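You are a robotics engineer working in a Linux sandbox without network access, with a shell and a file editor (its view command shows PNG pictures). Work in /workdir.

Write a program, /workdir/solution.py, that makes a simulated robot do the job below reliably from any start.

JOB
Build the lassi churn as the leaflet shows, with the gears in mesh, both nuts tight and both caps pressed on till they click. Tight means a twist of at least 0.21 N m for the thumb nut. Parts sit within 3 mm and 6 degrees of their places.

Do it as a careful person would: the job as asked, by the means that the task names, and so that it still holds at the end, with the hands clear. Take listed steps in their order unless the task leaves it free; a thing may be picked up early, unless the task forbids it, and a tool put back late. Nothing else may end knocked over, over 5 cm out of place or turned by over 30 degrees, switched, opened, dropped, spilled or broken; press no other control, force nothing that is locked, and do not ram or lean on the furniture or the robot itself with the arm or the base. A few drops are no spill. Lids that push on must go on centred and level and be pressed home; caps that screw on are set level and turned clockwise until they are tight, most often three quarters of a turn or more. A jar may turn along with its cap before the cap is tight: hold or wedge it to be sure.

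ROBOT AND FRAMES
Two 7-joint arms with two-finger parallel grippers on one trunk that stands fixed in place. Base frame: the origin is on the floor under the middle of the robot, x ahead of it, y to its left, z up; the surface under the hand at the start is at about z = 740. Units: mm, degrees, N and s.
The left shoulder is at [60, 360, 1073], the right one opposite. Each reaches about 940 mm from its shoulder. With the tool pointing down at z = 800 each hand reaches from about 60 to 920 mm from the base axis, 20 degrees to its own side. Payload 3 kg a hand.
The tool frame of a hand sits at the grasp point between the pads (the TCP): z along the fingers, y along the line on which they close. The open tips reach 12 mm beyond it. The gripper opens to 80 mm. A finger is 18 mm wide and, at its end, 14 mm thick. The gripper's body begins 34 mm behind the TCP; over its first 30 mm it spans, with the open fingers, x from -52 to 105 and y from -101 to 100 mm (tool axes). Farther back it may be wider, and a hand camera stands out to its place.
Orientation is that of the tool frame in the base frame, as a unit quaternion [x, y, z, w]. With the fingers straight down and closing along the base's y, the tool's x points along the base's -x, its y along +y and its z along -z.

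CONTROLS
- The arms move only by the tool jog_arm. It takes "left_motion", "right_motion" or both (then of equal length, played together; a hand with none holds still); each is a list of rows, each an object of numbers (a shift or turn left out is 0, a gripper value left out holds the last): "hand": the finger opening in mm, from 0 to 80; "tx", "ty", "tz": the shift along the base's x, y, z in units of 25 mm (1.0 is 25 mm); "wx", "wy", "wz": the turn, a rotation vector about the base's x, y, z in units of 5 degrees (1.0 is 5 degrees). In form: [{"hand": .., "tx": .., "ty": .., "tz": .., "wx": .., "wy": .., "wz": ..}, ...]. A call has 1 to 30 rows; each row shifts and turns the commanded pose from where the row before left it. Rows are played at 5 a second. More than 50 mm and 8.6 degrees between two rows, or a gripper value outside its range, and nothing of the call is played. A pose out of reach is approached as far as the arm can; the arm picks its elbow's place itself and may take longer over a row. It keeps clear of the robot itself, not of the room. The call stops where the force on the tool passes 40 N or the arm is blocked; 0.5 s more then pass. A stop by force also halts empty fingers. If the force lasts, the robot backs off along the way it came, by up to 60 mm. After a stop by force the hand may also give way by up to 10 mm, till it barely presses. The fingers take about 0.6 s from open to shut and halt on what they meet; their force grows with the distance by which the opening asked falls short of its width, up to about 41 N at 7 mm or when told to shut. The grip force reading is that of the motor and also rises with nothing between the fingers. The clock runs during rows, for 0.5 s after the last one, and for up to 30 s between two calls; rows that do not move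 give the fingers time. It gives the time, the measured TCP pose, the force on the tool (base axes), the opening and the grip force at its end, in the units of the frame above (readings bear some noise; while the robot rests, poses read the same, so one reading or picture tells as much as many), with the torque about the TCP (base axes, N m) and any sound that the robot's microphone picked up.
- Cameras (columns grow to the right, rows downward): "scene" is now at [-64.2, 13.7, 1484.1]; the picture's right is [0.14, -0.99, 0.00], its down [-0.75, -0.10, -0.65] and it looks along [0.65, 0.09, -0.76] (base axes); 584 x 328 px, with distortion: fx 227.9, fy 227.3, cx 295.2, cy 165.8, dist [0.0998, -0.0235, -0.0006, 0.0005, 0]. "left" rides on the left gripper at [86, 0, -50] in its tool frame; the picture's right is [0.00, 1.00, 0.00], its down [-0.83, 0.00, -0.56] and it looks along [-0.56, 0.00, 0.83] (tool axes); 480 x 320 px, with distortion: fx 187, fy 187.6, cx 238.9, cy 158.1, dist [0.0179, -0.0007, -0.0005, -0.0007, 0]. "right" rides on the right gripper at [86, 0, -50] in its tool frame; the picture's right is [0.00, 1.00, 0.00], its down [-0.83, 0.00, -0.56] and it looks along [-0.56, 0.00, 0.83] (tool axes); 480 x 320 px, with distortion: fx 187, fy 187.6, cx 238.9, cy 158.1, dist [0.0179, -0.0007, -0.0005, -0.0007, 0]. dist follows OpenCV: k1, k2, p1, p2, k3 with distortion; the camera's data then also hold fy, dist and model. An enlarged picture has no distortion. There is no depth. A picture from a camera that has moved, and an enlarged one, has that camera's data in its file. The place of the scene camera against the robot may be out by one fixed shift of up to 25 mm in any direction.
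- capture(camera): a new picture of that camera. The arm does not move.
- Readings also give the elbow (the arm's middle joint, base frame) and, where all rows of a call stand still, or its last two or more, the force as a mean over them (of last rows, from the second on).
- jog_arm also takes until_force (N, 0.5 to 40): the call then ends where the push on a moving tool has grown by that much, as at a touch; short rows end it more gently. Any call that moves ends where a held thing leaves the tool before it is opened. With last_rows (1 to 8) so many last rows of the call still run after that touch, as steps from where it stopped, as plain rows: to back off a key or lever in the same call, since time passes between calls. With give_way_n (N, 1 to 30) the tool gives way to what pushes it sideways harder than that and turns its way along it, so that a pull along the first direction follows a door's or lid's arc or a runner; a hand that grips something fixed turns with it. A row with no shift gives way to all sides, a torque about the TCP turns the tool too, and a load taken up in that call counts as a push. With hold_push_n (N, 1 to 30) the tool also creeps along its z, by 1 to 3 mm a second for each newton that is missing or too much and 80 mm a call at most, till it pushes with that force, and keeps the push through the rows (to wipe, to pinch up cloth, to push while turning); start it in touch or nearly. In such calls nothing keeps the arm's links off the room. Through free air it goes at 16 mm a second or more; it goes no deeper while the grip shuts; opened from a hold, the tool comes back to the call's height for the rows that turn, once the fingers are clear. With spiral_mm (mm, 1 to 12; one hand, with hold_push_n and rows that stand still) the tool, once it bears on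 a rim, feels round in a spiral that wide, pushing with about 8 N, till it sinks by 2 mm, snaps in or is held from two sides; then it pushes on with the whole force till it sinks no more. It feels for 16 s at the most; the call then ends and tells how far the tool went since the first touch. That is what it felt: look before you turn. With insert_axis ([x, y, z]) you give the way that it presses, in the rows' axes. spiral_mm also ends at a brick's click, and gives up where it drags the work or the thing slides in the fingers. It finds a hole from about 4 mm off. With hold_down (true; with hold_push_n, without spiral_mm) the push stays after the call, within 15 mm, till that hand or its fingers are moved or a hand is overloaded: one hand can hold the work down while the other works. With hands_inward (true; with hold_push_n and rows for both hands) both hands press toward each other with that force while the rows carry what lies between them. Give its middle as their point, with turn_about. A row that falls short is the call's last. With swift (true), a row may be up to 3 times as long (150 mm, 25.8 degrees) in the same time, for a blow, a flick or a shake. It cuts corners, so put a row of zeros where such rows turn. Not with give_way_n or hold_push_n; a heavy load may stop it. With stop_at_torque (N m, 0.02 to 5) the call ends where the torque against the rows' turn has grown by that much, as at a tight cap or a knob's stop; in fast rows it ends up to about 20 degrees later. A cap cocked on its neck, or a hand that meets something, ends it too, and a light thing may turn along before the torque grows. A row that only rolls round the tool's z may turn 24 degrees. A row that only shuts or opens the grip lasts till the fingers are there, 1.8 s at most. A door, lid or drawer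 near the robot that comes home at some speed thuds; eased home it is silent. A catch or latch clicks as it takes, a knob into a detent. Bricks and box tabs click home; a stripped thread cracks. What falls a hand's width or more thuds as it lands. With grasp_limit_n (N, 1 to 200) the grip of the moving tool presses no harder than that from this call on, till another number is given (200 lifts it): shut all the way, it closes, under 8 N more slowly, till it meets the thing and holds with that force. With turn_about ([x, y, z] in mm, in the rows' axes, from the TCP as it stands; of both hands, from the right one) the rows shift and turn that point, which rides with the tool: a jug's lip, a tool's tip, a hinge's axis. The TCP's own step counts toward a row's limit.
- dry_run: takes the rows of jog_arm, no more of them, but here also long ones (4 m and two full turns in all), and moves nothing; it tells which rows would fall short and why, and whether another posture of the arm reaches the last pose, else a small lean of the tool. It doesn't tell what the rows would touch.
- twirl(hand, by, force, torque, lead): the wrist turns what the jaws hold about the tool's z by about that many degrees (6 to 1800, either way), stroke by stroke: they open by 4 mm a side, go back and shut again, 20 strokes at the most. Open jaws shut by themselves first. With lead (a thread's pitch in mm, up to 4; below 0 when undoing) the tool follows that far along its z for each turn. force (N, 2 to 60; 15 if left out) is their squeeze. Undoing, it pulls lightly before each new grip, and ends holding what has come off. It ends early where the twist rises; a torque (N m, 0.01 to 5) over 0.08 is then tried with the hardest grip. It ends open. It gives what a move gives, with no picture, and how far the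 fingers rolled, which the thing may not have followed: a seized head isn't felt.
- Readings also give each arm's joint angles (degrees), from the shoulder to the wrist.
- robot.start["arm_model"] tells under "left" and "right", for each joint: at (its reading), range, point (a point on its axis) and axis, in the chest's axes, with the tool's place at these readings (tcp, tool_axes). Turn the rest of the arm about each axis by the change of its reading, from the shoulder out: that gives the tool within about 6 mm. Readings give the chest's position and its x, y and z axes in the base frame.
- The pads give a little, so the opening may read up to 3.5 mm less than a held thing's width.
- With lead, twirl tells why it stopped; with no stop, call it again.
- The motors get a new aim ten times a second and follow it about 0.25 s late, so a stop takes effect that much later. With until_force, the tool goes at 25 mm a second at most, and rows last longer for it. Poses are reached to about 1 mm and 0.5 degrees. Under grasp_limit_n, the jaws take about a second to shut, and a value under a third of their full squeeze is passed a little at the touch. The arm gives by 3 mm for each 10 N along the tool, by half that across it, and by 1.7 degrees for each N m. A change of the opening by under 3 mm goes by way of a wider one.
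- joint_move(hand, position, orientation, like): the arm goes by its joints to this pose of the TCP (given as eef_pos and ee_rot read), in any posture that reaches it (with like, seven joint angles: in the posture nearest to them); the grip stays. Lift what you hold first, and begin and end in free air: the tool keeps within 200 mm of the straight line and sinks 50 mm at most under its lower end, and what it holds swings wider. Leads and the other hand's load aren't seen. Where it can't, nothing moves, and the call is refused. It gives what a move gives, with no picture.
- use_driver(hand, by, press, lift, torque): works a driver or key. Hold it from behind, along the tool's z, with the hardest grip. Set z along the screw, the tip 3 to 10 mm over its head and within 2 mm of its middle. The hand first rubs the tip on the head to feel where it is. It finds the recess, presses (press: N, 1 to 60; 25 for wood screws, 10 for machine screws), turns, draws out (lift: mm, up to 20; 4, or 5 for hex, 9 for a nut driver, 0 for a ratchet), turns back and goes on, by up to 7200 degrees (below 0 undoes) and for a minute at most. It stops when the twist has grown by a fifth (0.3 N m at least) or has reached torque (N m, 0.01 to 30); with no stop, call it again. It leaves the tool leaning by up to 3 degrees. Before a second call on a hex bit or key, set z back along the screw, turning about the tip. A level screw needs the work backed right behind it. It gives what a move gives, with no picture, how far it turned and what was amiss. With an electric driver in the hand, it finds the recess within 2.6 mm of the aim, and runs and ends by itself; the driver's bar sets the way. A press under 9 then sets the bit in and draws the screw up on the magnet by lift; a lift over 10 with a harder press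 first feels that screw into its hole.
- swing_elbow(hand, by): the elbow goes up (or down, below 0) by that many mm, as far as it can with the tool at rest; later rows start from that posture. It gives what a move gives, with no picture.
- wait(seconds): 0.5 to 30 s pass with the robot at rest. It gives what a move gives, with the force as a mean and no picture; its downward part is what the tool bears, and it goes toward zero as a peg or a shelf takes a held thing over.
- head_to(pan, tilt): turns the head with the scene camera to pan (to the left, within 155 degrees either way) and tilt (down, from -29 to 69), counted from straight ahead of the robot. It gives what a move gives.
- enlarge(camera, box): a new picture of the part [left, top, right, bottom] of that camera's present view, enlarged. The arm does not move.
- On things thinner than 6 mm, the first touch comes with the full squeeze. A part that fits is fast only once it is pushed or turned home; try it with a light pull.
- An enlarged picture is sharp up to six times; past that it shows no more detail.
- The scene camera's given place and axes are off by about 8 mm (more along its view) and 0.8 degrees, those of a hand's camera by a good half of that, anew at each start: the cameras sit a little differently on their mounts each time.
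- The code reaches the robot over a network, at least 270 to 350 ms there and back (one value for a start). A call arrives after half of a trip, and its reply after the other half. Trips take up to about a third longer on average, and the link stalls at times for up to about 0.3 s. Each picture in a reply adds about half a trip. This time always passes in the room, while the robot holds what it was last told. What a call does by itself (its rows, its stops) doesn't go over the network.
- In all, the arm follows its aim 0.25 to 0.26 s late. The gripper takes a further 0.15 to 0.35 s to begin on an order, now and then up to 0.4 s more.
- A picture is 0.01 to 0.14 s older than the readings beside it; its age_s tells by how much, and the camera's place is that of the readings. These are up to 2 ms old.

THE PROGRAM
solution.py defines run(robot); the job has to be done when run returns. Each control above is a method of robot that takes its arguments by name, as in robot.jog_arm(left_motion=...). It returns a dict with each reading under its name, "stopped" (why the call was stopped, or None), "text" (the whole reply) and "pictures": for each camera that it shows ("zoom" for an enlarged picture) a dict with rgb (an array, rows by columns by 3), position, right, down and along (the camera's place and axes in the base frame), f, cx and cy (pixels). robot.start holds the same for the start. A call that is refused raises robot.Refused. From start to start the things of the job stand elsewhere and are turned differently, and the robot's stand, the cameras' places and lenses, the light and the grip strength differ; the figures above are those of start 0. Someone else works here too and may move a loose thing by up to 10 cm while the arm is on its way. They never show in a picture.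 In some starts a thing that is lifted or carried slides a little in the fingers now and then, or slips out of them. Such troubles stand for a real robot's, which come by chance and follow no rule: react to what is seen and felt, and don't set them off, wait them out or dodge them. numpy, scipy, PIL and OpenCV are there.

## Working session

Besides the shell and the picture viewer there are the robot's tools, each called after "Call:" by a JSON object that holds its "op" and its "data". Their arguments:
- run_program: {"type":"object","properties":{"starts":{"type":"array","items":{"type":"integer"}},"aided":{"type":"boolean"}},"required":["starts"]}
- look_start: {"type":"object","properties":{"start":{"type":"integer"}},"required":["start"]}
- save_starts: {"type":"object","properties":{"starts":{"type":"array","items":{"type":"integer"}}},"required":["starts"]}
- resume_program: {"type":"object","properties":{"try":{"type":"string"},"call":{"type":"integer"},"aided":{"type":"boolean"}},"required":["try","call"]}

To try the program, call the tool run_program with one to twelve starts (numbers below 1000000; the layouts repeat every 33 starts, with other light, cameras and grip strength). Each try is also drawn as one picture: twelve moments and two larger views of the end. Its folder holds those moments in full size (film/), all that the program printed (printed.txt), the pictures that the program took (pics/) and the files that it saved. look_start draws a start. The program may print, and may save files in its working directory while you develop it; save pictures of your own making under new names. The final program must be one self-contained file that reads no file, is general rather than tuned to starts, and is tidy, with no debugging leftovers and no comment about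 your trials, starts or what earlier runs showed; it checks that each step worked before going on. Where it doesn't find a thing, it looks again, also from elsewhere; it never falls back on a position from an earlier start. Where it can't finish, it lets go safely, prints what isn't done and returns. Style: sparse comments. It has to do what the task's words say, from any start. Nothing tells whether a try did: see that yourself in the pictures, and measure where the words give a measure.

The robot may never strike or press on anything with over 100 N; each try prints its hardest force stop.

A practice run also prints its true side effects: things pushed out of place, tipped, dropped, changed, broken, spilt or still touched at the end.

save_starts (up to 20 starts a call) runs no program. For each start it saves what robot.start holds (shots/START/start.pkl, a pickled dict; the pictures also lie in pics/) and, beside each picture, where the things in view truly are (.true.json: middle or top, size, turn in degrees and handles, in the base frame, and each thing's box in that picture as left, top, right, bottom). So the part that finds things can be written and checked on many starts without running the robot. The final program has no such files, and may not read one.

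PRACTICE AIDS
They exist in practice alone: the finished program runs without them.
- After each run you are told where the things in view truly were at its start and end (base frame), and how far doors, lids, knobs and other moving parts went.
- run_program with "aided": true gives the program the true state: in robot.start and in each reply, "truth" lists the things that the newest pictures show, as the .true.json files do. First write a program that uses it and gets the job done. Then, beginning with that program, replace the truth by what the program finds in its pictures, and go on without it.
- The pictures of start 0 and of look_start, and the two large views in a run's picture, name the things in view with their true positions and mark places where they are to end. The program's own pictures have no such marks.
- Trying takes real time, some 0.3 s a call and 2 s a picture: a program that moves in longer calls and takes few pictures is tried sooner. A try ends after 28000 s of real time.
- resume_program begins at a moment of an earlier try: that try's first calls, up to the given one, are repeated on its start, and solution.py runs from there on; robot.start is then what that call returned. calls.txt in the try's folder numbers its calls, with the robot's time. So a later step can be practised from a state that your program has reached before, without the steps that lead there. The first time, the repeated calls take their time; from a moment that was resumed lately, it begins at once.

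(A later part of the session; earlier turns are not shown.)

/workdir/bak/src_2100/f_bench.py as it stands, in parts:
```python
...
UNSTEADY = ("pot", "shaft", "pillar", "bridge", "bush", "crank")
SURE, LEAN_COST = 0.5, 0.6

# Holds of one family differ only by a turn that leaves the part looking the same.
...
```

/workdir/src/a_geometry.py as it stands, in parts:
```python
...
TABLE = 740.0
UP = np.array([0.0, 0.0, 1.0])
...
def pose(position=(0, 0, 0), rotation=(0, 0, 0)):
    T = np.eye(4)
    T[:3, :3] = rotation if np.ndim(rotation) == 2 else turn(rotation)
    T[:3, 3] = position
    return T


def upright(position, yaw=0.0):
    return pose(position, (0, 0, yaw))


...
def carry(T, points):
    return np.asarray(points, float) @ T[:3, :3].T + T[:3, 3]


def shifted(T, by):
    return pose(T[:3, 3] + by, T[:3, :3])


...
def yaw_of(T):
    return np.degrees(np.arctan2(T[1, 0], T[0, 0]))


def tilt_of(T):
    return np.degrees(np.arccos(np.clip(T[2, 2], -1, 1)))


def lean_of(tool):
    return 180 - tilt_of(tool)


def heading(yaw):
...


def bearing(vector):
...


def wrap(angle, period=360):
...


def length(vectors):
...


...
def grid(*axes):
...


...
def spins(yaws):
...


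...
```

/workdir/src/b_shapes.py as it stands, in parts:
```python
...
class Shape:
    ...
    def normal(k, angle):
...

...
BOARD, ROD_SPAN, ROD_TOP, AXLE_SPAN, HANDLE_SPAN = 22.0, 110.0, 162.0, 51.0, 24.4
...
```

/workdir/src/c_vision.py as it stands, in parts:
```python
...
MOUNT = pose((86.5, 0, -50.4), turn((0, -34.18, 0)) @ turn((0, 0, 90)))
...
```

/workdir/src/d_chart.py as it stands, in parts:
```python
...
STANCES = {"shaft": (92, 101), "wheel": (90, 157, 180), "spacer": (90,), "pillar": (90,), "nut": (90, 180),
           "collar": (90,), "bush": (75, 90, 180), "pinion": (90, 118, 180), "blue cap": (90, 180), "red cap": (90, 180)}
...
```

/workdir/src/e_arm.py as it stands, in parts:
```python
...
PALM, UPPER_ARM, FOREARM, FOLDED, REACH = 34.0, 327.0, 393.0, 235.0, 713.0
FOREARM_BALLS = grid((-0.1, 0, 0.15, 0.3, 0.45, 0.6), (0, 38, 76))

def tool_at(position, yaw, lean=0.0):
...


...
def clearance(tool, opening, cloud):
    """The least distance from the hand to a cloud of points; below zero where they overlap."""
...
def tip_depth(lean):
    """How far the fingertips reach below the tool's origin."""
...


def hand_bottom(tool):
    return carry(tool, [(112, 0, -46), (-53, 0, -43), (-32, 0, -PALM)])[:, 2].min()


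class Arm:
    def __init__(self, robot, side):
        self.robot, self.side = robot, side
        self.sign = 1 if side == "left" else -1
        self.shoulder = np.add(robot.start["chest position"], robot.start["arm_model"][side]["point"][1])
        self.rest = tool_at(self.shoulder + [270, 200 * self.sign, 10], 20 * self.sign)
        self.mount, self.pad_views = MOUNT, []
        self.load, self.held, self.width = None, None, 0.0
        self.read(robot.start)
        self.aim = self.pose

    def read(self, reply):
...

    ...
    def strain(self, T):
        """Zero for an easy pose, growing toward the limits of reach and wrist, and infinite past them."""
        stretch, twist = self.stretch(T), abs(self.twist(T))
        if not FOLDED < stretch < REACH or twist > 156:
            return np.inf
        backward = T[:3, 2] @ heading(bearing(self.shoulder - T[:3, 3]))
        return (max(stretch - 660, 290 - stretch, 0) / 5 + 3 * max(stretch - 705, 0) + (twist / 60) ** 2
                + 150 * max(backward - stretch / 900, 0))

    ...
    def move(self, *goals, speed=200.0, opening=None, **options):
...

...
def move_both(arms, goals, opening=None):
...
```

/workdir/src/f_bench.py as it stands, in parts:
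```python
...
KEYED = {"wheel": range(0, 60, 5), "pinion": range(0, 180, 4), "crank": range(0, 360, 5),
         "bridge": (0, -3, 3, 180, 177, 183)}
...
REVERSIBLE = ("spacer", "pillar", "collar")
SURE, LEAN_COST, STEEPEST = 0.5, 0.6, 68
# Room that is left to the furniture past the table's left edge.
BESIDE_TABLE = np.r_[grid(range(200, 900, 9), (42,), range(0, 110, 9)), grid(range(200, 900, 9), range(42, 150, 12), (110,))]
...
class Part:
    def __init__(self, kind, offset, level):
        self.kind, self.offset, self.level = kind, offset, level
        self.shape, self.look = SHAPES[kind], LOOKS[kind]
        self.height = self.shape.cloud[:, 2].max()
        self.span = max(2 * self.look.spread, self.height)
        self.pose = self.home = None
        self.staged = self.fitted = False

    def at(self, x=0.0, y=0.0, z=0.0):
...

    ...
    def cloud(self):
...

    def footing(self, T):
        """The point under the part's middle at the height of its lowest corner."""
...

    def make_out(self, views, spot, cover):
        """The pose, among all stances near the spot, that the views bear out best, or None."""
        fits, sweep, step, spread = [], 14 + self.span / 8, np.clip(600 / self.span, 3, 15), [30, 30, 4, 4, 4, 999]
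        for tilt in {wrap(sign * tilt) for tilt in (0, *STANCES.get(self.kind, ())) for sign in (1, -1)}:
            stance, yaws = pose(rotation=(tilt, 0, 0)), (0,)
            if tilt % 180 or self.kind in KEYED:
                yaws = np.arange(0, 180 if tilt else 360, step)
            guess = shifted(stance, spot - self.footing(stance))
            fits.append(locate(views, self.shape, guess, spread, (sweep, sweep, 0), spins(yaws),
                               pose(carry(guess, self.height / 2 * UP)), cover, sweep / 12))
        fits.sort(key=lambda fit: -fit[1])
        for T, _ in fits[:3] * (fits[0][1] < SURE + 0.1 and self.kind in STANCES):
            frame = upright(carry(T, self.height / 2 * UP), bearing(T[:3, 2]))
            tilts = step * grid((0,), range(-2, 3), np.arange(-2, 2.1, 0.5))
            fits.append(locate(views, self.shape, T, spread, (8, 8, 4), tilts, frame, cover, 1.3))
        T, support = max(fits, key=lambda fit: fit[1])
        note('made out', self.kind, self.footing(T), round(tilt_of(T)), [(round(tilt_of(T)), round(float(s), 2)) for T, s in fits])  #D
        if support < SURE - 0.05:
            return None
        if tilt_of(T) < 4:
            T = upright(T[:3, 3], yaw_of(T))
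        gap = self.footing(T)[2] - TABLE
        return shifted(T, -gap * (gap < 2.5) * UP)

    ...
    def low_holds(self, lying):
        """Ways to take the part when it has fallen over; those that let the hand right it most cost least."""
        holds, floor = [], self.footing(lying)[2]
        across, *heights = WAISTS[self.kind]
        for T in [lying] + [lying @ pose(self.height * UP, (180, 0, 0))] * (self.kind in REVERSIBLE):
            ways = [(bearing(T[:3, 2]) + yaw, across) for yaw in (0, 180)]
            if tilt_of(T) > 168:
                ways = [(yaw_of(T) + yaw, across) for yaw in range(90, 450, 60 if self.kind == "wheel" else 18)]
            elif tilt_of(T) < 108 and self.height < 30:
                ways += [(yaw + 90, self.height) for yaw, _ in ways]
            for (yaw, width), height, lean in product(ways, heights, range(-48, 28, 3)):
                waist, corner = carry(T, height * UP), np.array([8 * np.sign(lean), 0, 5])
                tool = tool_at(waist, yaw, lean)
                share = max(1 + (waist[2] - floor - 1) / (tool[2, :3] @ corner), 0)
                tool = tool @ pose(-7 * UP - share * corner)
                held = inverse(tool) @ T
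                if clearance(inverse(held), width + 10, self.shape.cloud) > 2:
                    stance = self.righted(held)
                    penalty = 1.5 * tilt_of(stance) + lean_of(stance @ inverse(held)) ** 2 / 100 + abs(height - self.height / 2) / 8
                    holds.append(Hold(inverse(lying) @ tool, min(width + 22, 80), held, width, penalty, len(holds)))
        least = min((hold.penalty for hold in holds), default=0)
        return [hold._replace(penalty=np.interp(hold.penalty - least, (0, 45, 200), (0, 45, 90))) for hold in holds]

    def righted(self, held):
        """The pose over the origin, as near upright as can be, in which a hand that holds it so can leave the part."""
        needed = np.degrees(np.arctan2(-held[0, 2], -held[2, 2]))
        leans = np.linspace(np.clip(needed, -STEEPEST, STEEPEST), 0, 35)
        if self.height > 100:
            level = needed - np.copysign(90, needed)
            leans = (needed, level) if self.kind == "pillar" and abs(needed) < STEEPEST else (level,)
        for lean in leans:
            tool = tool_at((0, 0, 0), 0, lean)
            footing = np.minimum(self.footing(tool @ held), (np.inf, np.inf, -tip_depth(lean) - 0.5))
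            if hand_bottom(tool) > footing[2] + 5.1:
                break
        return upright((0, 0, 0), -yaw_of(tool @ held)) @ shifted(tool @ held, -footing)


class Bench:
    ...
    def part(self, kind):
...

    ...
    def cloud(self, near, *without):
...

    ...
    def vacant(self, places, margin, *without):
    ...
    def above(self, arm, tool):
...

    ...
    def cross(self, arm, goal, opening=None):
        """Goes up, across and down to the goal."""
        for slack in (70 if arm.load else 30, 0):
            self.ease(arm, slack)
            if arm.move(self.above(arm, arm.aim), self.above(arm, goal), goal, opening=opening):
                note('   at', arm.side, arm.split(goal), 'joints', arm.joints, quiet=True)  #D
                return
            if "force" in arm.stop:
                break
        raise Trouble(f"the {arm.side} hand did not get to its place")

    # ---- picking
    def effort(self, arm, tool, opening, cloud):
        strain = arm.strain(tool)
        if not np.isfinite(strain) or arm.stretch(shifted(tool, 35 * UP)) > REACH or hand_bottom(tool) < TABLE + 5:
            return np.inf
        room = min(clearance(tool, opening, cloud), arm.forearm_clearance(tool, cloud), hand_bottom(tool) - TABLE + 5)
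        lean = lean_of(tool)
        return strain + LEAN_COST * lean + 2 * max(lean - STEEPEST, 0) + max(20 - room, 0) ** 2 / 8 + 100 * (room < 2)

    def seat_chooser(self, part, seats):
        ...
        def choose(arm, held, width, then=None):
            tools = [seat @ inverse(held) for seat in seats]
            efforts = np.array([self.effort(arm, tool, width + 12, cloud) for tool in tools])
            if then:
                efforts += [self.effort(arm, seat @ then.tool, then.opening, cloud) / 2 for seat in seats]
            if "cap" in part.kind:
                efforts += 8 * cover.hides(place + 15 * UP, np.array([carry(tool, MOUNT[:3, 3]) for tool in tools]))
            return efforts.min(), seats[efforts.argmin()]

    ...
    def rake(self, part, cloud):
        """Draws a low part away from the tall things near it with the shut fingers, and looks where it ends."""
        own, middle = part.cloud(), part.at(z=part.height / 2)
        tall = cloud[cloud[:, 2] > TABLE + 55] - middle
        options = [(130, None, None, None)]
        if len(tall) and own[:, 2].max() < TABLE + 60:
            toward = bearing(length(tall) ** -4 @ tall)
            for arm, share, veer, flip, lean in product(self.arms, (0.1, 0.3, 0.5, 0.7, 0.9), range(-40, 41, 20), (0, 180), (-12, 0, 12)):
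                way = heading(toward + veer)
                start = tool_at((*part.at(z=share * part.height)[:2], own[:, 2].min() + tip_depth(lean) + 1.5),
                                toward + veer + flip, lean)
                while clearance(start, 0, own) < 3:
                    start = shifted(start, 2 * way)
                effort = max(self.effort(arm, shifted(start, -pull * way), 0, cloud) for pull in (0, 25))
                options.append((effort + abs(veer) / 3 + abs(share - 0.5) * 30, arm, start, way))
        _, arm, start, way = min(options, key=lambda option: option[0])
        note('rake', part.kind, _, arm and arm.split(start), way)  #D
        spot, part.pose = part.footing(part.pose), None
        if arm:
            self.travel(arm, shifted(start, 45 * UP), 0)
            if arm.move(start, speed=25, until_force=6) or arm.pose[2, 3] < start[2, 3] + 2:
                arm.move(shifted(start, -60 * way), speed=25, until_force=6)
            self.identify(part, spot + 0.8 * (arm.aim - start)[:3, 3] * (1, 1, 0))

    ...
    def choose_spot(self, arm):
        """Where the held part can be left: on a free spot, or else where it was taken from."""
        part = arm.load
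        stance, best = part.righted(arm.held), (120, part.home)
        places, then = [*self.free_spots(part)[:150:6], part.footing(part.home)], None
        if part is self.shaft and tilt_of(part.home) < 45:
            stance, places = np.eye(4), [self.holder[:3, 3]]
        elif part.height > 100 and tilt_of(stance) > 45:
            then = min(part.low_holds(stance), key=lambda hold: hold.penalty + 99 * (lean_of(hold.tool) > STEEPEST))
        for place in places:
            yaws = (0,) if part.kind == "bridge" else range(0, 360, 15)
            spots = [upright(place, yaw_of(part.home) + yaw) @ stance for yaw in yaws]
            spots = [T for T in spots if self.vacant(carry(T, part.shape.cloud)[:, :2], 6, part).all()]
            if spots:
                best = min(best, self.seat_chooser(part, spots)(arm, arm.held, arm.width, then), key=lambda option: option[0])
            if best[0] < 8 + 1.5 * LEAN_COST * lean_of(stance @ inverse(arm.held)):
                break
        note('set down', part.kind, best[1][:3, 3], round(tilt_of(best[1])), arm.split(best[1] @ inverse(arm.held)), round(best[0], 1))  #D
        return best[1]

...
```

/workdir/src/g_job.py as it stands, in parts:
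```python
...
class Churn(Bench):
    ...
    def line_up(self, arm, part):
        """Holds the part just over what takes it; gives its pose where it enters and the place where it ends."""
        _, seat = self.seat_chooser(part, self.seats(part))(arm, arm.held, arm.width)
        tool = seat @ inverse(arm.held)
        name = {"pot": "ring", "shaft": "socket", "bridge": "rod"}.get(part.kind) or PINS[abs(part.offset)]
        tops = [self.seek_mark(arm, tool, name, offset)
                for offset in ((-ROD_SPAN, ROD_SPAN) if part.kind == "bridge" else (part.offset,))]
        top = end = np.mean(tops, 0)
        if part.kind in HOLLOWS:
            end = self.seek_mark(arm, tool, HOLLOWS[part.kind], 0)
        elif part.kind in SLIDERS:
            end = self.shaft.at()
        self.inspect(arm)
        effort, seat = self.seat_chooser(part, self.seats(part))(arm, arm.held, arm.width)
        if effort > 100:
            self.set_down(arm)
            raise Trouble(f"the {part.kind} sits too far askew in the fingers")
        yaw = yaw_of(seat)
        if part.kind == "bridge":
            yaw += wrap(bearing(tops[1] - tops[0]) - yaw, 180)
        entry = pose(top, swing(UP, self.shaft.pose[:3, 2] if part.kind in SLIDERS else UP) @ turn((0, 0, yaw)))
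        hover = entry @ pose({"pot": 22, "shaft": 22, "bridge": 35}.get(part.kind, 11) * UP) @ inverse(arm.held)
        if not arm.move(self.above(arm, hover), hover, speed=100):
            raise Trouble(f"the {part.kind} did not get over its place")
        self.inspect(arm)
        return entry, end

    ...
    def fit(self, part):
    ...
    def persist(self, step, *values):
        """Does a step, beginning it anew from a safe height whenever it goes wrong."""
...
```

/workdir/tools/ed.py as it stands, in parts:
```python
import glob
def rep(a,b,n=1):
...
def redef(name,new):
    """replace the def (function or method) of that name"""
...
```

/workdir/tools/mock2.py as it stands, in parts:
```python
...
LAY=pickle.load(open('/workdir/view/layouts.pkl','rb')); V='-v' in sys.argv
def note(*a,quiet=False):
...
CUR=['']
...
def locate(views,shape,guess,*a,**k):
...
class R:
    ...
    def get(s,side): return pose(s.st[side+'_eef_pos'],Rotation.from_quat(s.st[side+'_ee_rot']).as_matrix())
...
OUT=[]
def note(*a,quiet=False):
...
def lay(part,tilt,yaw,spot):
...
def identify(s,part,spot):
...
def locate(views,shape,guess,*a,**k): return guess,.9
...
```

```bash
cd /workdir && cat > /tmp/p2.py <<'E'
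exec(open('/workdir/tools/ed.py').read())
redef('make_out','''
    def flipped(self, T):
        return T @ pose(self.height * UP, (180, 0, 0))

    def make_out(self, views, spot, cover):
        """The pose, among all stances near the spot, that the views bear out best, or None."""
        fits, sweep, step = [], 14 + self.span / 8, np.clip(600 / self.span, 3, 15)

        def attempt(guess, sweep, turns, grain):
            frame = upright(carry(guess, self.height / 2 * UP), bearing(guess[:3, 2]))
            fits.append(locate(views, self.shape, guess, [30, 30, 4, 4, 4, 999], sweep, turns, frame, cover, grain))
            fits.sort(key=lambda fit: -fit[1])

        for tilt in {wrap(sign * tilt) for tilt in (0, *STANCES.get(self.kind, ())) for sign in (1, -1)}:
            stance = pose(rotation=(tilt, 0, 0))
            yaws = np.arange(0, 180 if tilt else 360, step) if tilt % 180 or self.kind in KEYED else (0,)
            attempt(shifted(stance, spot - self.footing(stance)), (sweep, sweep, 0), spins(yaws), sweep / 12)
        if fits[0][1] < SURE + 0.1 and self.kind in STANCES:
            tilts = step * grid((0,), range(-2, 3), np.arange(-2, 2.1, 0.5))
            for T, _ in fits[:3]:
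                attempt(T, (8, 8, 4), tilts, 1.3)
            attempt(self.flipped(fits[0][0]), (8, 8, 4), tilts, 1.3)
        T, support = fits[0]
        note('made out', self.kind, self.footing(T), round(tilt_of(T)), [(round(tilt_of(T)), round(float(s), 2)) for T, s in fits])  #D
        if support < SURE - 0.05:
            return None
        if tilt_of(T) < 4:
            T = upright(T[:3, 3], yaw_of(T))
        gap = self.footing(T)[2] - TABLE
        return shifted(T, -gap * (gap < 2.5) * UP)
''')
rep('[lying @ pose(self.height * UP, (180, 0, 0))]','[self.flipped(lying)]')
# A
rep('''SURE, LEAN_COST, STEEPEST = 0.5, 0.6, 68
''','''SURE, LEAN_COST = 0.5, 0.6
''')
rep('''def hand_bottom(tool):''','''def overlean(tool):
    """How far the tool leans past its limit, which is lower where that turns the camera away from the table."""
    return max(lean_of(tool) - (LEANS[1] if tool[2, 0] < 0 else -LEANS[0]), 0)


def hand_bottom(tool):''')
rep('''FOREARM_BALLS = ''','''LEANS = (-68, 52)
FOREARM_BALLS = ''')
rep('''        lean = lean_of(tool)
        return strain + LEAN_COST * lean + 2 * max(lean - STEEPEST, 0) + max(20 - room, 0) ** 2 / 8 + 100 * (room < 2)''',
'''        return strain + LEAN_COST * lean_of(tool) + overlean(tool) ** 2 + max(20 - room, 0) ** 2 / 8 + 100 * (room < 2)''')
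rep('np.clip(needed, -STEEPEST, STEEPEST)','np.clip(needed, *LEANS)')
rep('and abs(needed) < STEEPEST else','and needed == leans[0] else')
rep('hold.penalty + 99 * (lean_of(hold.tool) > STEEPEST))','hold.penalty + 99 * overlean(hold.tool))')
# B
rep('''        self.mount, self.pad_views = MOUNT, []
''','''        self.mount, self.pad_views, self.missed = MOUNT, [], []
''')
rep('''        return (max(stretch - 660, 290 - stretch, 0) / 5 + 3 * max(stretch - 705, 0) + (twist / 60) ** 2
                + 150 * max(backward - stretch / 900, 0))''','''        across = -self.sign * bearing(T[:3, 3] - self.shoulder)
        misses = sum(length((T - missed)[:2, 3]) < 70 and abs(T - missed)[:3, :3].max() < 0.4 for missed in self.missed)
        return (max(stretch - 660, 290 - stretch, 0) / 5 + 3 * max(stretch - 705, 0) + (twist / 60) ** 2
                + 150 * max(backward - stretch / 900, 0) + 8 * max(across - 70, 0) + 50 * misses)''')
rep('''            if "force" in arm.stop:
                break
        raise Trouble''','''            if "force" in arm.stop:
                break
        arm.missed.append(goal)
        raise Trouble''')
rep('''        if not arm.move(self.above(arm, hover), hover, speed=100):
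''','''        if not arm.move(self.above(arm, hover), hover, speed=100):
            arm.missed.append(hover)
''')
# C
rep('''            for arm, share, veer, flip, lean in product(self.arms, (0.1, 0.3, 0.5, 0.7, 0.9), range(-40, 41, 20), (0, 180), (-12, 0, 12)):
                way = heading(toward + veer)
                start = tool_at((*part.at(z=share * part.height)[:2], own[:, 2].min() + tip_depth(lean) + 1.5),
                                toward + veer + flip, lean)
                while clearance(start, 0, own) < 3:
                    start = shifted(start, 2 * way)
                effort = max(self.effort(arm, shifted(start, -pull * way), 0, cloud) for pull in (0, 25))
                options.append((effort + abs(veer) / 3 + abs(share - 0.5) * 30, arm, start, way))
''','''            floors = [own[:, 2].min()] + [TABLE + BOARD + 0.6] * (own[:, 2].max() > TABLE + BOARD + 5)
            for floor, share, veer, flip, lean in grid(floors, np.arange(0.1, 1, 0.2), range(-40, 41, 20), (0, 180), range(-36, 37, 12)):
                way = heading(toward + veer)
                start = tool_at((*part.at(z=share * part.height)[:2], floor + tip_depth(lean) + 1.5), toward + veer + flip, lean)
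                while clearance(start, 0, own) < 3:
                    start = shifted(start, 2 * way)
                for arm in self.arms:
                    effort = max(self.effort(arm, shifted(start, -pull * way), 0, cloud) for pull in (0, 25))
                    options.append((effort + abs(veer) / 3 + abs(share - 0.5) * 30 + floor - floors[0], arm, start, way))
''')
E
python3 /tmp/p2.py && grep -n STEEPEST src/*.py tools/*.py dev/*.py; cat tools/mock2.py; cat tools/mocklib.py | head -70
```

```text
"""mock.py starts... : kinematic dry run with clearance report"""
exec(open('/workdir/tools/common.py').read())
np.set_printoptions(precision=0)
LAY=pickle.load(open('/workdir/view/layouts.pkl','rb')); V='-v' in sys.argv
def note(*a,quiet=False):
    if V or a[0] in('TROUBLE','set down') or a[0]=='grasp' and a[-1]>35 and sys._getframe(2).f_code.co_name=='fetch' or a[0]=='   vantage' and a[1]>7: print(' ',*a,CUR[0] if a[0]!='grasp' else '')
def log_view(*a): pass
CUR=['']
def checkpoint(b): CUR[0]=[p.kind for p in b.parts if not p.fitted][0]
def restore(b): return True
def locate(views,shape,guess,*a,**k):
    f=sys._getframe(1); p=f.f_locals.get('part')
    if f.f_code.co_name=='sight' and p.kind in KEYED: guess=upright(guess[:3,3],p.true_yaw)
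    v=views[-1]; tr=Trace(v,shape,inverse(v.camera)@guess,(v.fingers+(k.get('cover') or (a[4] if len(a)>4 else None) or Shape())).placed(inverse(guess)))
    if tr.weight.sum()<13: print('  few edges',f.f_code.co_name,CUR[0],round(tr.weight.sum()))
    return guess,.9
def survey(s,*a): raise SystemError
Churn.survey=survey
class R:
    class Refused(Exception): pass
    def __init__(s,n):
        s.start=pickle.load(open(f'/workdir/shots/{n}/start.pkl','rb')); s.st=dict(s.start); s.t=70; s.worst={}; s.calls=0
    def get(s,side): return pose(s.st[side+'_eef_pos'],Rotation.from_quat(s.st[side+'_ee_rot']).as_matrix())
    def put(s,arm,T):
        s.st[arm.side+'_eef_pos']=T[:3,3]; s.st[arm.side+'_ee_rot']=Rotation.from_matrix(T[:3,:3]).as_quat(); s.st[arm.side+'_joint angles']=[0]*6+[arm.sign*arm.twist(T)-45]
    def bad(s,key,v): s.worst[CUR[0],key]=min(s.worst.get((CUR[0],key),99),round(float(v)))
    def jog_arm(s,**k):
        s.st.pop('heard',None); s.st['stopped']=None; s.calls+=1
        for arm in s.b.arms:
            rows=k.get(arm.side+'_motion',[]); T=s.get(arm.side); s.t+=.2*len(rows)+(1.2 if rows else 0)
            for r in rows:
                d=25*np.array([r['tx'],r['ty'],r['tz']]); w=5*np.array([r['wx'],r['wy'],r['wz']]); assert length(d)<50 and length(w)<8.6,(d,w)
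                T=pose(T[:3,3]+d,turn(w)@T[:3,:3])
                if 'hand' in r:
                    f=sys._getframe(3); s.st[arm.side+'_opening']=r['hand'] or f.f_locals['hold'].width
                if arm.stretch(T)>715: s.bad('stretch',715-arm.stretch(T))
                if arm.stretch(T)<225: s.bad('fold',arm.stretch(T)-225)
                if abs(arm.twist(T))>155: s.bad('twist',155-abs(arm.twist(T)))
                cur=[p for p in s.b.parts if not p.fitted][:1]
                cl=s.b.cloud(T[:3,3],arm.load,*cur); cl=cl[length((cl-T[:3,3])[:,:2])>(0 if length(d)>25 else 34)]
                c=clearance(T,s.st[arm.side+'_opening'],cl)
                if c<7: s.bad('hand',c)
                c=arm.forearm_clearance(T,cl)
                if c<10: s.bad('arm',c)
                if arm.load and length(d)>8 and (len(cl:=cl[length((cl-s.b.base.at())[:,:2])>150])):
                    c=length(cl[:,None]-carry(T@arm.held,arm.load.shape.cloud[::9])).min()
                    if c<12: s.bad('load',c)
            s.put(arm,T)
        if k.get('until_force',0)>20: s.st['heard']='snap'
        return dict(s.st)
    def twirl(s,hand,**k):
        arm=s.b.arms[hand=='right']; s.put(arm,at_height(s.get(hand),TABLE+148+15.5)); s.t+=170
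        return dict(s.st,stopped='the twist at the wrist rose to the torque asked for')
    def enlarge(s,camera,box):
        C=s.get(camera)@MOUNT; z=480/(box[2]-box[0]); s.t+=.55; s.calls+=1
        return dict(s.st,pictures=dict(zoom=dict(rgb=np.zeros((320,480,3),np.uint8),f=187.3*z,cx=(239-box[0])*z,cy=(158-box[1])*z,position=C[:3,3],right=C[:3,0],down=C[:3,1],along=C[:3,2])))

OUT=[]
def note(*a,quiet=False):
    if V: print(' ',*a)
    if a[0]=='grasp' and sys._getframe(2).f_code.co_name=='fetch':
        h=sys._getframe(1).f_locals['best'][2]; T=sys._getframe(1).f_locals['part'].pose@h.tool
        OUT.append(f"g{-np.degrees(np.arcsin(T[2,0])):.0f}{'e'*(h.width!=WAISTS[a[1]][0] and h.width<20 and a[1] in('nut','bush','spacer','blue cap','pinion'))}({a[-1]:.0f})")
    if a[0]=='set down': OUT.append(f"s{a[3]}({a[-1]:.0f})")
    if a[0]=='TROUBLE': OUT.append(str(a[1])[:12])
def lay(part,tilt,yaw,spot):
    T=upright((0,0,0),yaw)@pose(rotation=(tilt,0,0)); return shifted(T,np.r_[spot[:2],TABLE]-part.footing(T))
def identify(s,part,spot):
    t=tilt_of(part.pose); t=0 if t<55 else min(STANCES[part.kind],key=lambda x:abs(x-t)+30*(part.kind=='pinion' and x==90)); part.pose=lay(part,t,bearing(part.pose[:3,2])+90,spot); part.true_yaw=yaw_of(part.pose); return True
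Churn.identify=identify
_l=locate
def locate(views,shape,guess,*a,**k): return guess,.9
for n in [int(a) for a in sys.argv[1:] if a[0]!='-']:
  rng=np.random.default_rng(n)
  for kind in STANCES:
    if kind in('red cap','collar') or '-l' in sys.argv and kind not in('shaft','pillar'): continue
    t=time.time(); r=R(n); b=r.b=Churn(r); P,b.leaflets=LAY[n]; b.brink=pickle.load(open("/workdir/view/brinks.pkl","rb"))[n][0]; OUT.clear(); part=b.part(kind)
    for p,(T,y) in zip(b.parts,P): p.pose=T
    b.holder=b.shaft.pose
    for p in b.parts[:b.parts.index(part)]:
        p.fitted=True; p.pose=upright(b.base.at(p.offset,z=p.level),yaw_of(b.base.pose))
    home=part.at(); tilt=rng.choice(STANCES[kind][-2:] if kind!='shaft' else (92,))
    while True:
        part.pose=lay(part,tilt,rng.uniform(0,360),home+rng.normal(0,50,3))
        if b.vacant(part.cloud()[:,:2],0,part).all() and length((part.cloud()-b.holder[:3,3])[:,:2]).min()>25: break
    p0=part.footing(part.pose)[:2]; CUR[0]=kind; move_both(b.arms,[a.rest for a in b.arms]); r.worst={}
    try: b.fit(part)
    except (Trouble,SystemError) as e: OUT.append('FAILED '+str(e))
    print(n,kind,tilt,p0,*OUT,'cpu',round(time.time()-t),' '.join(f'{k[1]}:{v}' for k,v in r.worst.items() if v<4))
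"""mock.py starts... : kinematic dry run with clearance report"""
exec(open('/workdir/tools/common.py').read())
np.set_printoptions(precision=0)
LAY=pickle.load(open('/workdir/view/layouts.pkl','rb')); V='-v' in sys.argv
def note(*a,quiet=False):
    if V or a[0] in('TROUBLE','set down') or a[0]=='grasp' and a[-1]>35 and sys._getframe(2).f_code.co_name=='fetch' or a[0]=='   vantage' and a[1]>7: print(' ',*a,CUR[0] if a[0]!='grasp' else '')
def log_view(*a): pass
CUR=['']
def checkpoint(b): CUR[0]=[p.kind for p in b.parts if not p.fitted][0]
def restore(b): return True
def locate(views,shape,guess,*a,**k):
    f=sys._getframe(1); p=f.f_locals.get('part')
    if f.f_code.co_name=='sight' and p.kind in KEYED: guess=upright(guess[:3,3],p.true_yaw)
    v=views[-1]; tr=Trace(v,shape,inverse(v.camera)@guess,(v.fingers+(k.get('cover') or (a[4] if len(a)>4 else None) or Shape())).placed(inverse(guess)))
    if tr.weight.sum()<13: print('  few edges',f.f_code.co_name,CUR[0],round(tr.weight.sum()))
    return guess,.9
def survey(s,*a): raise SystemError
Churn.survey=survey
class R:
    class Refused(Exception): pass
    def __init__(s,n):
        s.start=pickle.load(open(f'/workdir/shots/{n}/start.pkl','rb')); s.st=dict(s.start); s.t=70; s.worst={}; s.calls=0
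    def get(s,side): return pose(s.st[side+'_eef_pos'],Rotation.from_quat(s.st[side+'_ee_rot']).as_matrix())
    def put(s,arm,T):
        s.st[arm.side+'_eef_pos']=T[:3,3]; s.st[arm.side+'_ee_rot']=Rotation.from_matrix(T[:3,:3]).as_quat(); s.st[arm.side+'_joint angles']=[0]*6+[arm.sign*arm.twist(T)-45]
    def bad(s,key,v): s.worst[CUR[0],key]=min(s.worst.get((CUR[0],key),99),round(float(v)))
    def jog_arm(s,**k):
        s.st.pop('heard',None); s.st['stopped']=None; s.calls+=1
        for arm in s.b.arms:
            rows=k.get(arm.side+'_motion',[]); T=s.get(arm.side); s.t+=.2*len(rows)+(1.2 if rows else 0)
            for r in rows:
                d=25*np.array([r['tx'],r['ty'],r['tz']]); w=5*np.array([r['wx'],r['wy'],r['wz']]); assert length(d)<50 and length(w)<8.6,(d,w)
                T=pose(T[:3,3]+d,turn(w)@T[:3,:3])
                if 'hand' in r:
                    f=sys._getframe(3); s.st[arm.side+'_opening']=r['hand'] or f.f_locals['hold'].width
                if arm.stretch(T)>715: s.bad('stretch',715-arm.stretch(T))
                if arm.stretch(T)<225: s.bad('fold',arm.stretch(T)-225)
                if abs(arm.twist(T))>155: s.bad('twist',155-abs(arm.twist(T)))
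                cur=[p for p in s.b.parts if not p.fitted][:1]
                cl=s.b.cloud(T[:3,3],arm.load,*cur); cl=cl[length((cl-T[:3,3])[:,:2])>(0 if length(d)>25 else 34)]
                c=clearance(T,s.st[arm.side+'_opening'],cl)
                if c<7: s.bad('hand',c)
                c=arm.forearm_clearance(T,cl)
                if c<10: s.bad('arm',c)
                if arm.load and length(d)>8 and (len(cl:=cl[length((cl-s.b.base.at())[:,:2])>150])):
                    c=length(cl[:,None]-carry(T@arm.held,arm.load.shape.cloud[::9])).min()
                    if c<12: s.bad('load',c)
            s.put(arm,T)
        if k.get('until_force',0)>20: s.st['heard']='snap'
        return dict(s.st)
    def twirl(s,hand,**k):
        arm=s.b.arms[hand=='right']; s.put(arm,at_height(s.get(hand),TABLE+148+15.5)); s.t+=170
        return dict(s.st,stopped='the twist at the wrist rose to the torque asked for')
    def enlarge(s,camera,box):
        C=s.get(camera)@MOUNT; z=480/(box[2]-box[0]); s.t+=.55; s.calls+=1
        return dict(s.st,pictures=dict(zoom=dict(rgb=np.zeros((320,480,3),np.uint8),f=187.3*z,cx=(239-box[0])*z,cy=(158-box[1])*z,position=C[:3,3],right=C[:3,0],down=C[:3,1],along=C[:3,2])))

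OUT=[]
def note(*a,quiet=False):
    if V: print(' ',*a)
    if a[0]=='grasp' and sys._getframe(2).f_code.co_name=='fetch':
        h=sys._getframe(1).f_locals['best'][2]; T=sys._getframe(1).f_locals['part'].pose@h.tool
        OUT.append(f"g{-np.degrees(np.arcsin(T[2,0])):.0f}{'e'*(h.width!=WAISTS[a[1]][0] and h.width<20 and a[1] in('nut','bush','spacer','blue cap','pinion'))}({a[-1]:.0f})")
    if a[0]=='set down': OUT.append(f"s{a[3]}({a[-1]:.0f})")
    if a[0]=='TROUBLE': OUT.append(str(a[1])[:12])
def lay(part,tilt,yaw,spot):
    T=upright((0,0,0),yaw)@pose(rotation=(tilt,0,0)); return shifted(T,np.r_[spot[:2],TABLE]-part.footing(T))
def identify(s,part,spot):
    t=tilt_of(part.pose); t=0 if t<55 else min(STANCES[part.kind],key=lambda x:abs(x-t)+30*(part.kind=='pinion' and x==90)); part.pose=lay(part,t,bearing(part.pose[:3,2])+90,spot); part.true_yaw=yaw_of(part.pose); return True
Churn.identify=identify
```

```bash
cd /workdir && export OMP_NUM_THREADS=1 && (python3 tools/mock2.py 0 1 2 3 4 5 6 7 8 9 -l > /tmp/o1 2>&1 & python3 tools/mock2.py 10 11 12 13 14 15 16 17 18 19 -l > /tmp/o2 2>&1; wait); cat /tmp/o1 /tmp/o2 | sed 's/  */ /g' | cut -c1-150
```

```text
Traceback (most recent call last):
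 File "/workdir/tools/mock2.py", line 87, in <module>
 try: b.fit(part)
 ~~~~~^^^^^^
 File "/workdir/src/g_job.py", line 115, in fit
 arm = self.fetch(part, self.seats(part))
 File "/workdir/src/f_bench.py", line 488, in fetch
 self.find(part, seats)
 ~~~~~~~~~^^^^^^^^^^^^^
 File "/workdir/src/f_bench.py", line 472, in find
 arm, hold, _ = self.choose_grasp(part, seats)
 ~~~~~~~~~~~~~~~~~^^^^^^^^^^^^^
 File "/workdir/src/f_bench.py", line 398, in choose_grasp
 self.rake(part, cloud)
 ~~~~~~~~~^^^^^^^^^^^^^
 File "/workdir/src/f_bench.py", line 410, in rake
 floors = [own[:, 2].min()] + [TABLE + BOARD + 0.6] * (own[:, 2].max() > TABLE + BOARD + 5)
 ~~~~~~~~~~~~~~~~~~~~~~^~~~~~~~~~~~~~~~~~~~~~~~~~~~~~~~~~~~~~~
TypeError: can't multiply sequence by non-int of type 'numpy.bool'
10 shaft 92 [721. 215.] g21(114) cpu 11 
10 pillar 90 [ 777. -290.] g24(68) s0(40) g-0(0) cpu 2 fold:-5
11 shaft 92 [676. 232.] g0(151) s90(12) g24(119) cpu 23 
11 pillar 90 [ 562. -283.] g-42(38) s0(29) g-0(0) cpu 2 
Traceback (most recent call last):
 File "/workdir/tools/mock2.py", line 87, in <module>
 try: b.fit(part)
 ~~~~~^^^^^^
 File "/workdir/src/g_job.py", line 115, in fit
 arm = self.fetch(part, self.seats(part))
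 File "/workdir/src/f_bench.py", line 488, in fetch
 self.find(part, seats)
 ~~~~~~~~~^^^^^^^^^^^^^
 File "/workdir/src/f_bench.py", line 472, in find
 arm, hold, _ = self.choose_grasp(part, seats)
 ~~~~~~~~~~~~~~~~~^^^^^^^^^^^^^
 File "/workdir/src/f_bench.py", line 398, in choose_grasp
 self.rake(part, cloud)
 ~~~~~~~~~^^^^^^^^^^^^^
 File "/workdir/src/f_bench.py", line 410, in rake
 floors = [own[:, 2].min()] + [TABLE + BOARD + 0.6] * (own[:, 2].max() > TABLE + BOARD + 5)
 ~~~~~~~~~~~~~~~~~~~~~~^~~~~~~~~~~~~~~~~~~~~~~~~~~~~~~~~~~~~~~
TypeError: can't multiply sequence by non-int of type 'numpy.bool'
```

```bash
cd /workdir && export OMP_NUM_THREADS=1 && python3 - <<'E'
exec(open('/workdir/tools/ed.py').read())
rep('floors = [own[:, 2].min()] + [TABLE + BOARD + 0.6] * (own[:, 2].max() > TABLE + BOARD + 5)','floors = [z for z in (own[:, 2].min(), TABLE + BOARD + 0.6) if z < own[:, 2].max() - 4]')
E
(python3 tools/mock2.py 0 1 2 3 4 5 6 7 8 9 -l > /tmp/o1 2>&1 & python3 tools/mock2.py 12 13 14 15 16 17 18 19 -l > /tmp/o2 2>&1; wait); cat /tmp/o1 /tmp/o2 | sed 's/  */ /g' | cut -c1-150
```

```text
Traceback (most recent call last):
 File "/workdir/tools/mock2.py", line 87, in <module>
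 try: b.fit(part)
 ~~~~~^^^^^^
 File "/workdir/src/g_job.py", line 115, in fit
 arm = self.fetch(part, self.seats(part))
 File "/workdir/src/f_bench.py", line 488, in fetch
 self.find(part, seats)
 ~~~~~~~~~^^^^^^^^^^^^^
 File "/workdir/src/f_bench.py", line 472, in find
 arm, hold, _ = self.choose_grasp(part, seats)
 ~~~~~~~~~~~~~~~~~^^^^^^^^^^^^^
 File "/workdir/src/f_bench.py", line 398, in choose_grasp
 self.rake(part, cloud)
 ~~~~~~~~~^^^^^^^^^^^^^
 File "/workdir/src/f_bench.py", line 423, in rake
 self.travel(arm, shifted(start, 45 * UP), 0)
 ~~~~~~~~~~~^^^^^^^^^^^^^^^^^^^^^^^^^^^^^^^^^
 File "/workdir/src/f_bench.py", line 332, in travel
 self.cross(arm, goal, opening)
 ~~~~~~~~~~^^^^^^^^^^^^^^^^^^^^
 File "/workdir/src/f_bench.py", line 338, in cross
 if arm.move(self.above(arm, arm.aim), self.above(arm, goal), goal, opening=opening):
 ~~~~~~~~^^^^^^^^^^^^^^^^^^^^^^^^^^^^^^^^^^^^^^^^^^^^^^^^^^^^^^^^^^^^^^^^^^^^^^^^
 File "/workdir/src/e_arm.py", line 165, in move
 return self.follow(self.path(*goals, speed=speed), opening, **options)
 ~~~~~~~~~~~^^^^^^^^^^^^^^^^^^^^^^^^^^^^^^^^^^^^^^^^^^^^^^^^^^^^
 File "/workdir/src/e_arm.py", line 142, in follow
 self.read(self.robot.jog_arm(**self.rows(leg, opening), **options))
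 ~~~~~~~~~~~~~~~~~~^^^^^^^^^^^^^^^^^^^^^^^^^^^^^^^^^^^^^^
 File "/workdir/tools/mock2.py", line 35, in jog_arm
 f=sys._getframe(3); s.st[arm.side+'_opening']=r['hand'] or f.f_locals['hold'].width
 ~~~~~~~~~~^^^^^^^^
KeyError: "local variable ''hold'' is not defined"
12 shaft 92 [838. 305.] FAILED no hand can get at the shaft cpu 3 
12 pillar 90 [ 609. -139.] g27(48) s0(39) g-0(0) cpu 2 
13 shaft 92 [696. 440.] g24(105) cpu 15 
13 pillar 90 [694. 59.] g-15(110) s90(29) g-45(34) s0(27) g-0(0) cpu 6 hand:1
14 shaft 92 [713. 512.] g-0(151) s90(9) g24(112) cpu 25 
14 pillar 90 [ 786. -245.] g24(72) s0(40) g-0(0) cpu 2 hand:3
Traceback (most recent call last):
 File "/workdir/tools/mock2.py", line 77, in <module>
 t=time.time(); r=R(n); b=r.b=Churn(r); P,b.leaflets=LAY[n]; b.brink=pickle.load(open("/workdir/view/brinks.pkl","rb"))[n][0]; OUT.clear(); part=b.par
 ~~~^^^
KeyError: 15
```

```bash
cd /workdir && export OMP_NUM_THREADS=1 && sed -i "s/r\['hand'\] or f.f_locals\['hold'\].width/r['hand'] or (f.f_locals['hold'].width if 'hold' in f.f_locals else 0)/" tools/mock2.py && python3 - <<'E'
s=open('/workdir/tools/mock2.py').read()
s=s.replace("def identify(s,part,spot):\n","_rake=Churn.rake\ndef rake(s,part,c):\n    part.was=part.pose; _rake(s,part,c); OUT.append('rake' if part.pose is not None else 'norake')\nChurn.rake=rake\ndef identify(s,part,spot):\n    if part.pose is None: part.pose=part.was\n")
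s=s.replace("try: b.fit(part)","try: b.persist(b.fit,part)")
open('/workdir/tools/mock2.py','w').write(s)
import pickle; print(sorted(pickle.load(open('/workdir/view/layouts.pkl','rb'))))
E
(python3 tools/mock2.py 0 1 2 3 4 12 -l > /tmp/o1 2>&1 & python3 tools/mock2.py 5 6 7 8 9 -l > /tmp/o2 2>&1; wait); cat /tmp/o1 /tmp/o2 | sed 's/  */ /g' | cut -c1-150 | tail -32
```

```text
[0, 1, 2, 3, 4, 5, 6, 7, 8, 9, 10, 11, 12, 13, 14, 18]
0 shaft 92 [806. 333.] rake no hand can g24(99) cpu 13 
0 pillar 90 [ 718. -348.] g27(40) s0(39) g-0(0) cpu 2 
1 shaft 92 [817. 220.] norake no hand can FAILED cpu 2 
1 pillar 90 [ 750. -329.] g24(48) s0(42) g-0(3) cpu 2 fold:-10
2 shaft 92 [765. 219.] g6(185) s90(10) g24(121) cpu 8 
2 pillar 90 [ 602. -215.] g-39(35) s0(31) g-0(0) cpu 1 
3 shaft 92 [756. 122.] g-9(202) s90(15) g24(105) cpu 23 hand:2 fold:-2
3 pillar 90 [ 727. -106.] g27(45) s0(39) g-0(0) cpu 2 fold:-9
4 shaft 92 [741. 389.] g0(151) s90(12) g24(116) cpu 20 
4 pillar 90 [ 458. -182.] g-45(36) s0(28) g-0(0) cpu 1 
12 shaft 92 [838. 305.] norake no hand can FAILED cpu 2 
12 pillar 90 [ 609. -139.] g27(48) s0(39) g-0(0) cpu 1 
5 shaft 92 [813. 264.] g18(215) s90(23) g24(100) cpu 21 hand:3
5 pillar 90 [ 661. -212.] g24(72) s0(40) g-0(2) cpu 2 
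6 shaft 92 [725. 394.] g-0(153) s90(9) g24(117) cpu 12 
6 pillar 90 [ 499. -245.] g-45(34) s0(28) g-0(0) cpu 1 
7 shaft 92 [750. 397.] g24(110) cpu 6 
7 pillar 90 [576. 6.] g27(37) s0(48) g-0(0) cpu 2 
8 shaft 92 [757. 120.] g3(198) s90(14) g24(105) cpu 23 hand:3
8 pillar 90 [ 675. -359.] g27(34) s0(38) g-0(0) cpu 1 
9 shaft 92 [728. 277.] g0(166) s90(12) g-39(127) cpu 18 
9 pillar 90 [ 604. -183.] g27(57) s0(38) g-0(0) cpu 1 
```

```bash
cd /workdir && export OMP_NUM_THREADS=1 && python3 - <<'E'
exec(open('/workdir/tools/ed.py').read())
redef('overlean','')
rep('LEANS = (-68, 52)\n','')
rep('''        self.pose = self.home = None
''','''        self.leans = -68, 30 if kind == "shaft" else 52
        self.pose = self.home = None
''')
rep('''    def flipped(self, T):''','''    def overlean(self, tool):
        """How far the tool leans past its limit, which is lower where that turns the camera away from the table."""
        return max(lean_of(tool) - abs(self.leans[int(tool[2, 0] < 0)]), 0)

    def flipped(self, T):''')
rep(' + overlean(tool) ** 2 + max(20',' + max(20')
rep('np.clip(needed, *LEANS)','np.clip(needed, *self.leans)')
rep('99 * overlean(hold.tool)','99 * part.overlean(hold.tool)')
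rep('efforts = np.array([self.effort(arm, tool, width + 12, cloud) for tool in tools])','efforts = np.array([self.effort(arm, tool, width + 12, cloud) + part.overlean(tool) ** 2 for tool in tools])')
E
cat > /tmp/dbg.py <<'E'
import sys
sys.argv=['x']
exec(open('/workdir/tools/mock2.py').read())
for n in (1,12):
    rng=np.random.default_rng(n); kind='shaft'
    r=R(n); b=r.b=Churn(r); P,b.leaflets=LAY[n]; b.brink=pickle.load(open("/workdir/view/brinks.pkl","rb"))[n][0]; part=b.part(kind)
    for p,(T,y) in zip(b.parts,P): p.pose=T
    b.holder=b.shaft.pose
    for p in b.parts[:b.parts.index(part)]:
        p.fitted=True; p.pose=upright(b.base.at(p.offset,z=p.level),yaw_of(b.base.pose))
    home=part.at(); tilt=rng.choice((92,))
    while True:
        part.pose=lay(part,tilt,rng.uniform(0,360),home+rng.normal(0,50,3))
        if b.vacant(part.cloud()[:,:2],0,part).all() and length((part.cloud()-b.holder[:3,3])[:,:2]).min()>25: break
    print(n,part.at(),part.at(z=159),b.leaflets,home,[(p.kind,p.at()[:2]) for p in b.parts if length((p.at()-part.at(z=80))[:2])<220])
E
python3 /tmp/dbg.py
```

```text
1 [822. 141. 749.] [811. 299. 744.] [array([836.,  74.]), array([ 838., -617.])] [776. 204. 744.] [('shaft', array([822., 141.])), ('bridge', array([688., 150.]))]
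12 [759. 305. 749.] [918. 305. 744.] [array([834.,  73.]), array([ 834., -616.])] [786. 268. 744.] [('shaft', array([759., 305.]))]
```

```bash
cd /workdir && export OMP_NUM_THREADS=1 && cat > /tmp/dbg.py <<'E'
import sys
sys.argv=['x']
exec(open('/workdir/tools/mock2.py').read())
for n in (3,0,1,2,4,5):
  for sgn in (1,-1):
    kind='pillar'; OUT.clear(); t=time.time()
    r=R(n); b=r.b=Churn(r); P,b.leaflets=LAY[n]; b.brink=pickle.load(open("/workdir/view/brinks.pkl","rb"))[n][0]; part=b.part(kind)
    for p,(T,y) in zip(b.parts,P): p.pose=T
    b.holder=b.shaft.pose
    for p in b.parts[:b.parts.index(part)]:
        p.fitted=True; p.pose=upright(b.base.at(p.offset,z=p.level),yaw_of(b.base.pose))
    part.pose=lay(part,90,yaw_of(b.base.pose)+90,b.base.at(15*n,sgn*82))
    CUR[0]=kind; move_both(b.arms,[a.rest for a in b.arms]); r.worst={}
    try: b.persist(b.fit,part)
    except (Trouble,SystemError) as e: OUT.append('FAILED '+str(e))
    print(n,sgn,*OUT,'cpu',round(time.time()-t),' '.join(f'{k[1]}:{v}' for k,v in r.worst.items() if v<4))
E
(python3 /tmp/dbg.py > /tmp/o1 2>&1 & python3 tools/mock2.py 9 0 -l > /tmp/o2 2>&1; wait); cat /tmp/o1 /tmp/o2 | cut -c1-150; cat tools/mockall
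```

```text
3 1 rake no hand can  g-48(57) s0(25) g-0(0) cpu 18 
3 -1 rake no hand can  g24(68) s0(41) g-0(0) cpu 18 fold:-10
0 1 norake no hand can  FAILED  cpu 15 
0 -1 norake no hand can  FAILED  cpu 14 
1 1 rake no hand can  g-39(54) s0(34) g-0(3) cpu 14 fold:-6
1 -1 rake no hand can  g27(50) s0(41) g-0(3) cpu 14 
2 1 rake no hand can  g-39(54) s0(31) g-0(0) cpu 15 hand:1
2 -1 rake no hand can  rake no hand can  g24(84) s0(41) g-0(0) cpu 30 hand:-2 load:3 fold:-10
4 1 g-48(62) s0(26) g-0(0) cpu 1 
4 -1 rake no hand can  rake no hand can  rake no hand can  rake no hand can  g-45(37) s0(28) g-0(0) cpu 53 load:2
5 1 g27(78) s0(38) g-0(2) cpu 1 hand:2
5 -1 rake no hand can  rake no hand can  rake no hand can  norake no hand can  FAILED  cpu 49 hand:-3
9 shaft 92 [728. 277.] g0(166) s90(12) g24(130) cpu 26 
9 pillar 90 [ 604. -183.] g27(57) s0(38) g-0(0) cpu 2 
0 shaft 92 [806. 333.] rake no hand can  g24(99) cpu 17 
0 pillar 90 [ 718. -348.] g27(40) s0(39) g-0(0) cpu 2 
#!/bin/bash
cd /workdir; export OMP_NUM_THREADS=1; python3 tools/mock.py 0 1 2 3 4 5 6 7 > /tmp/m1 2>&1 & python3 tools/mock.py 8 9 10 11 12 13 14 18 > /tmp/m2 2>&1; wait; cat /tmp/m1 /tmp/m2 | sed 's/  */ /g' | cut -c1-200
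```

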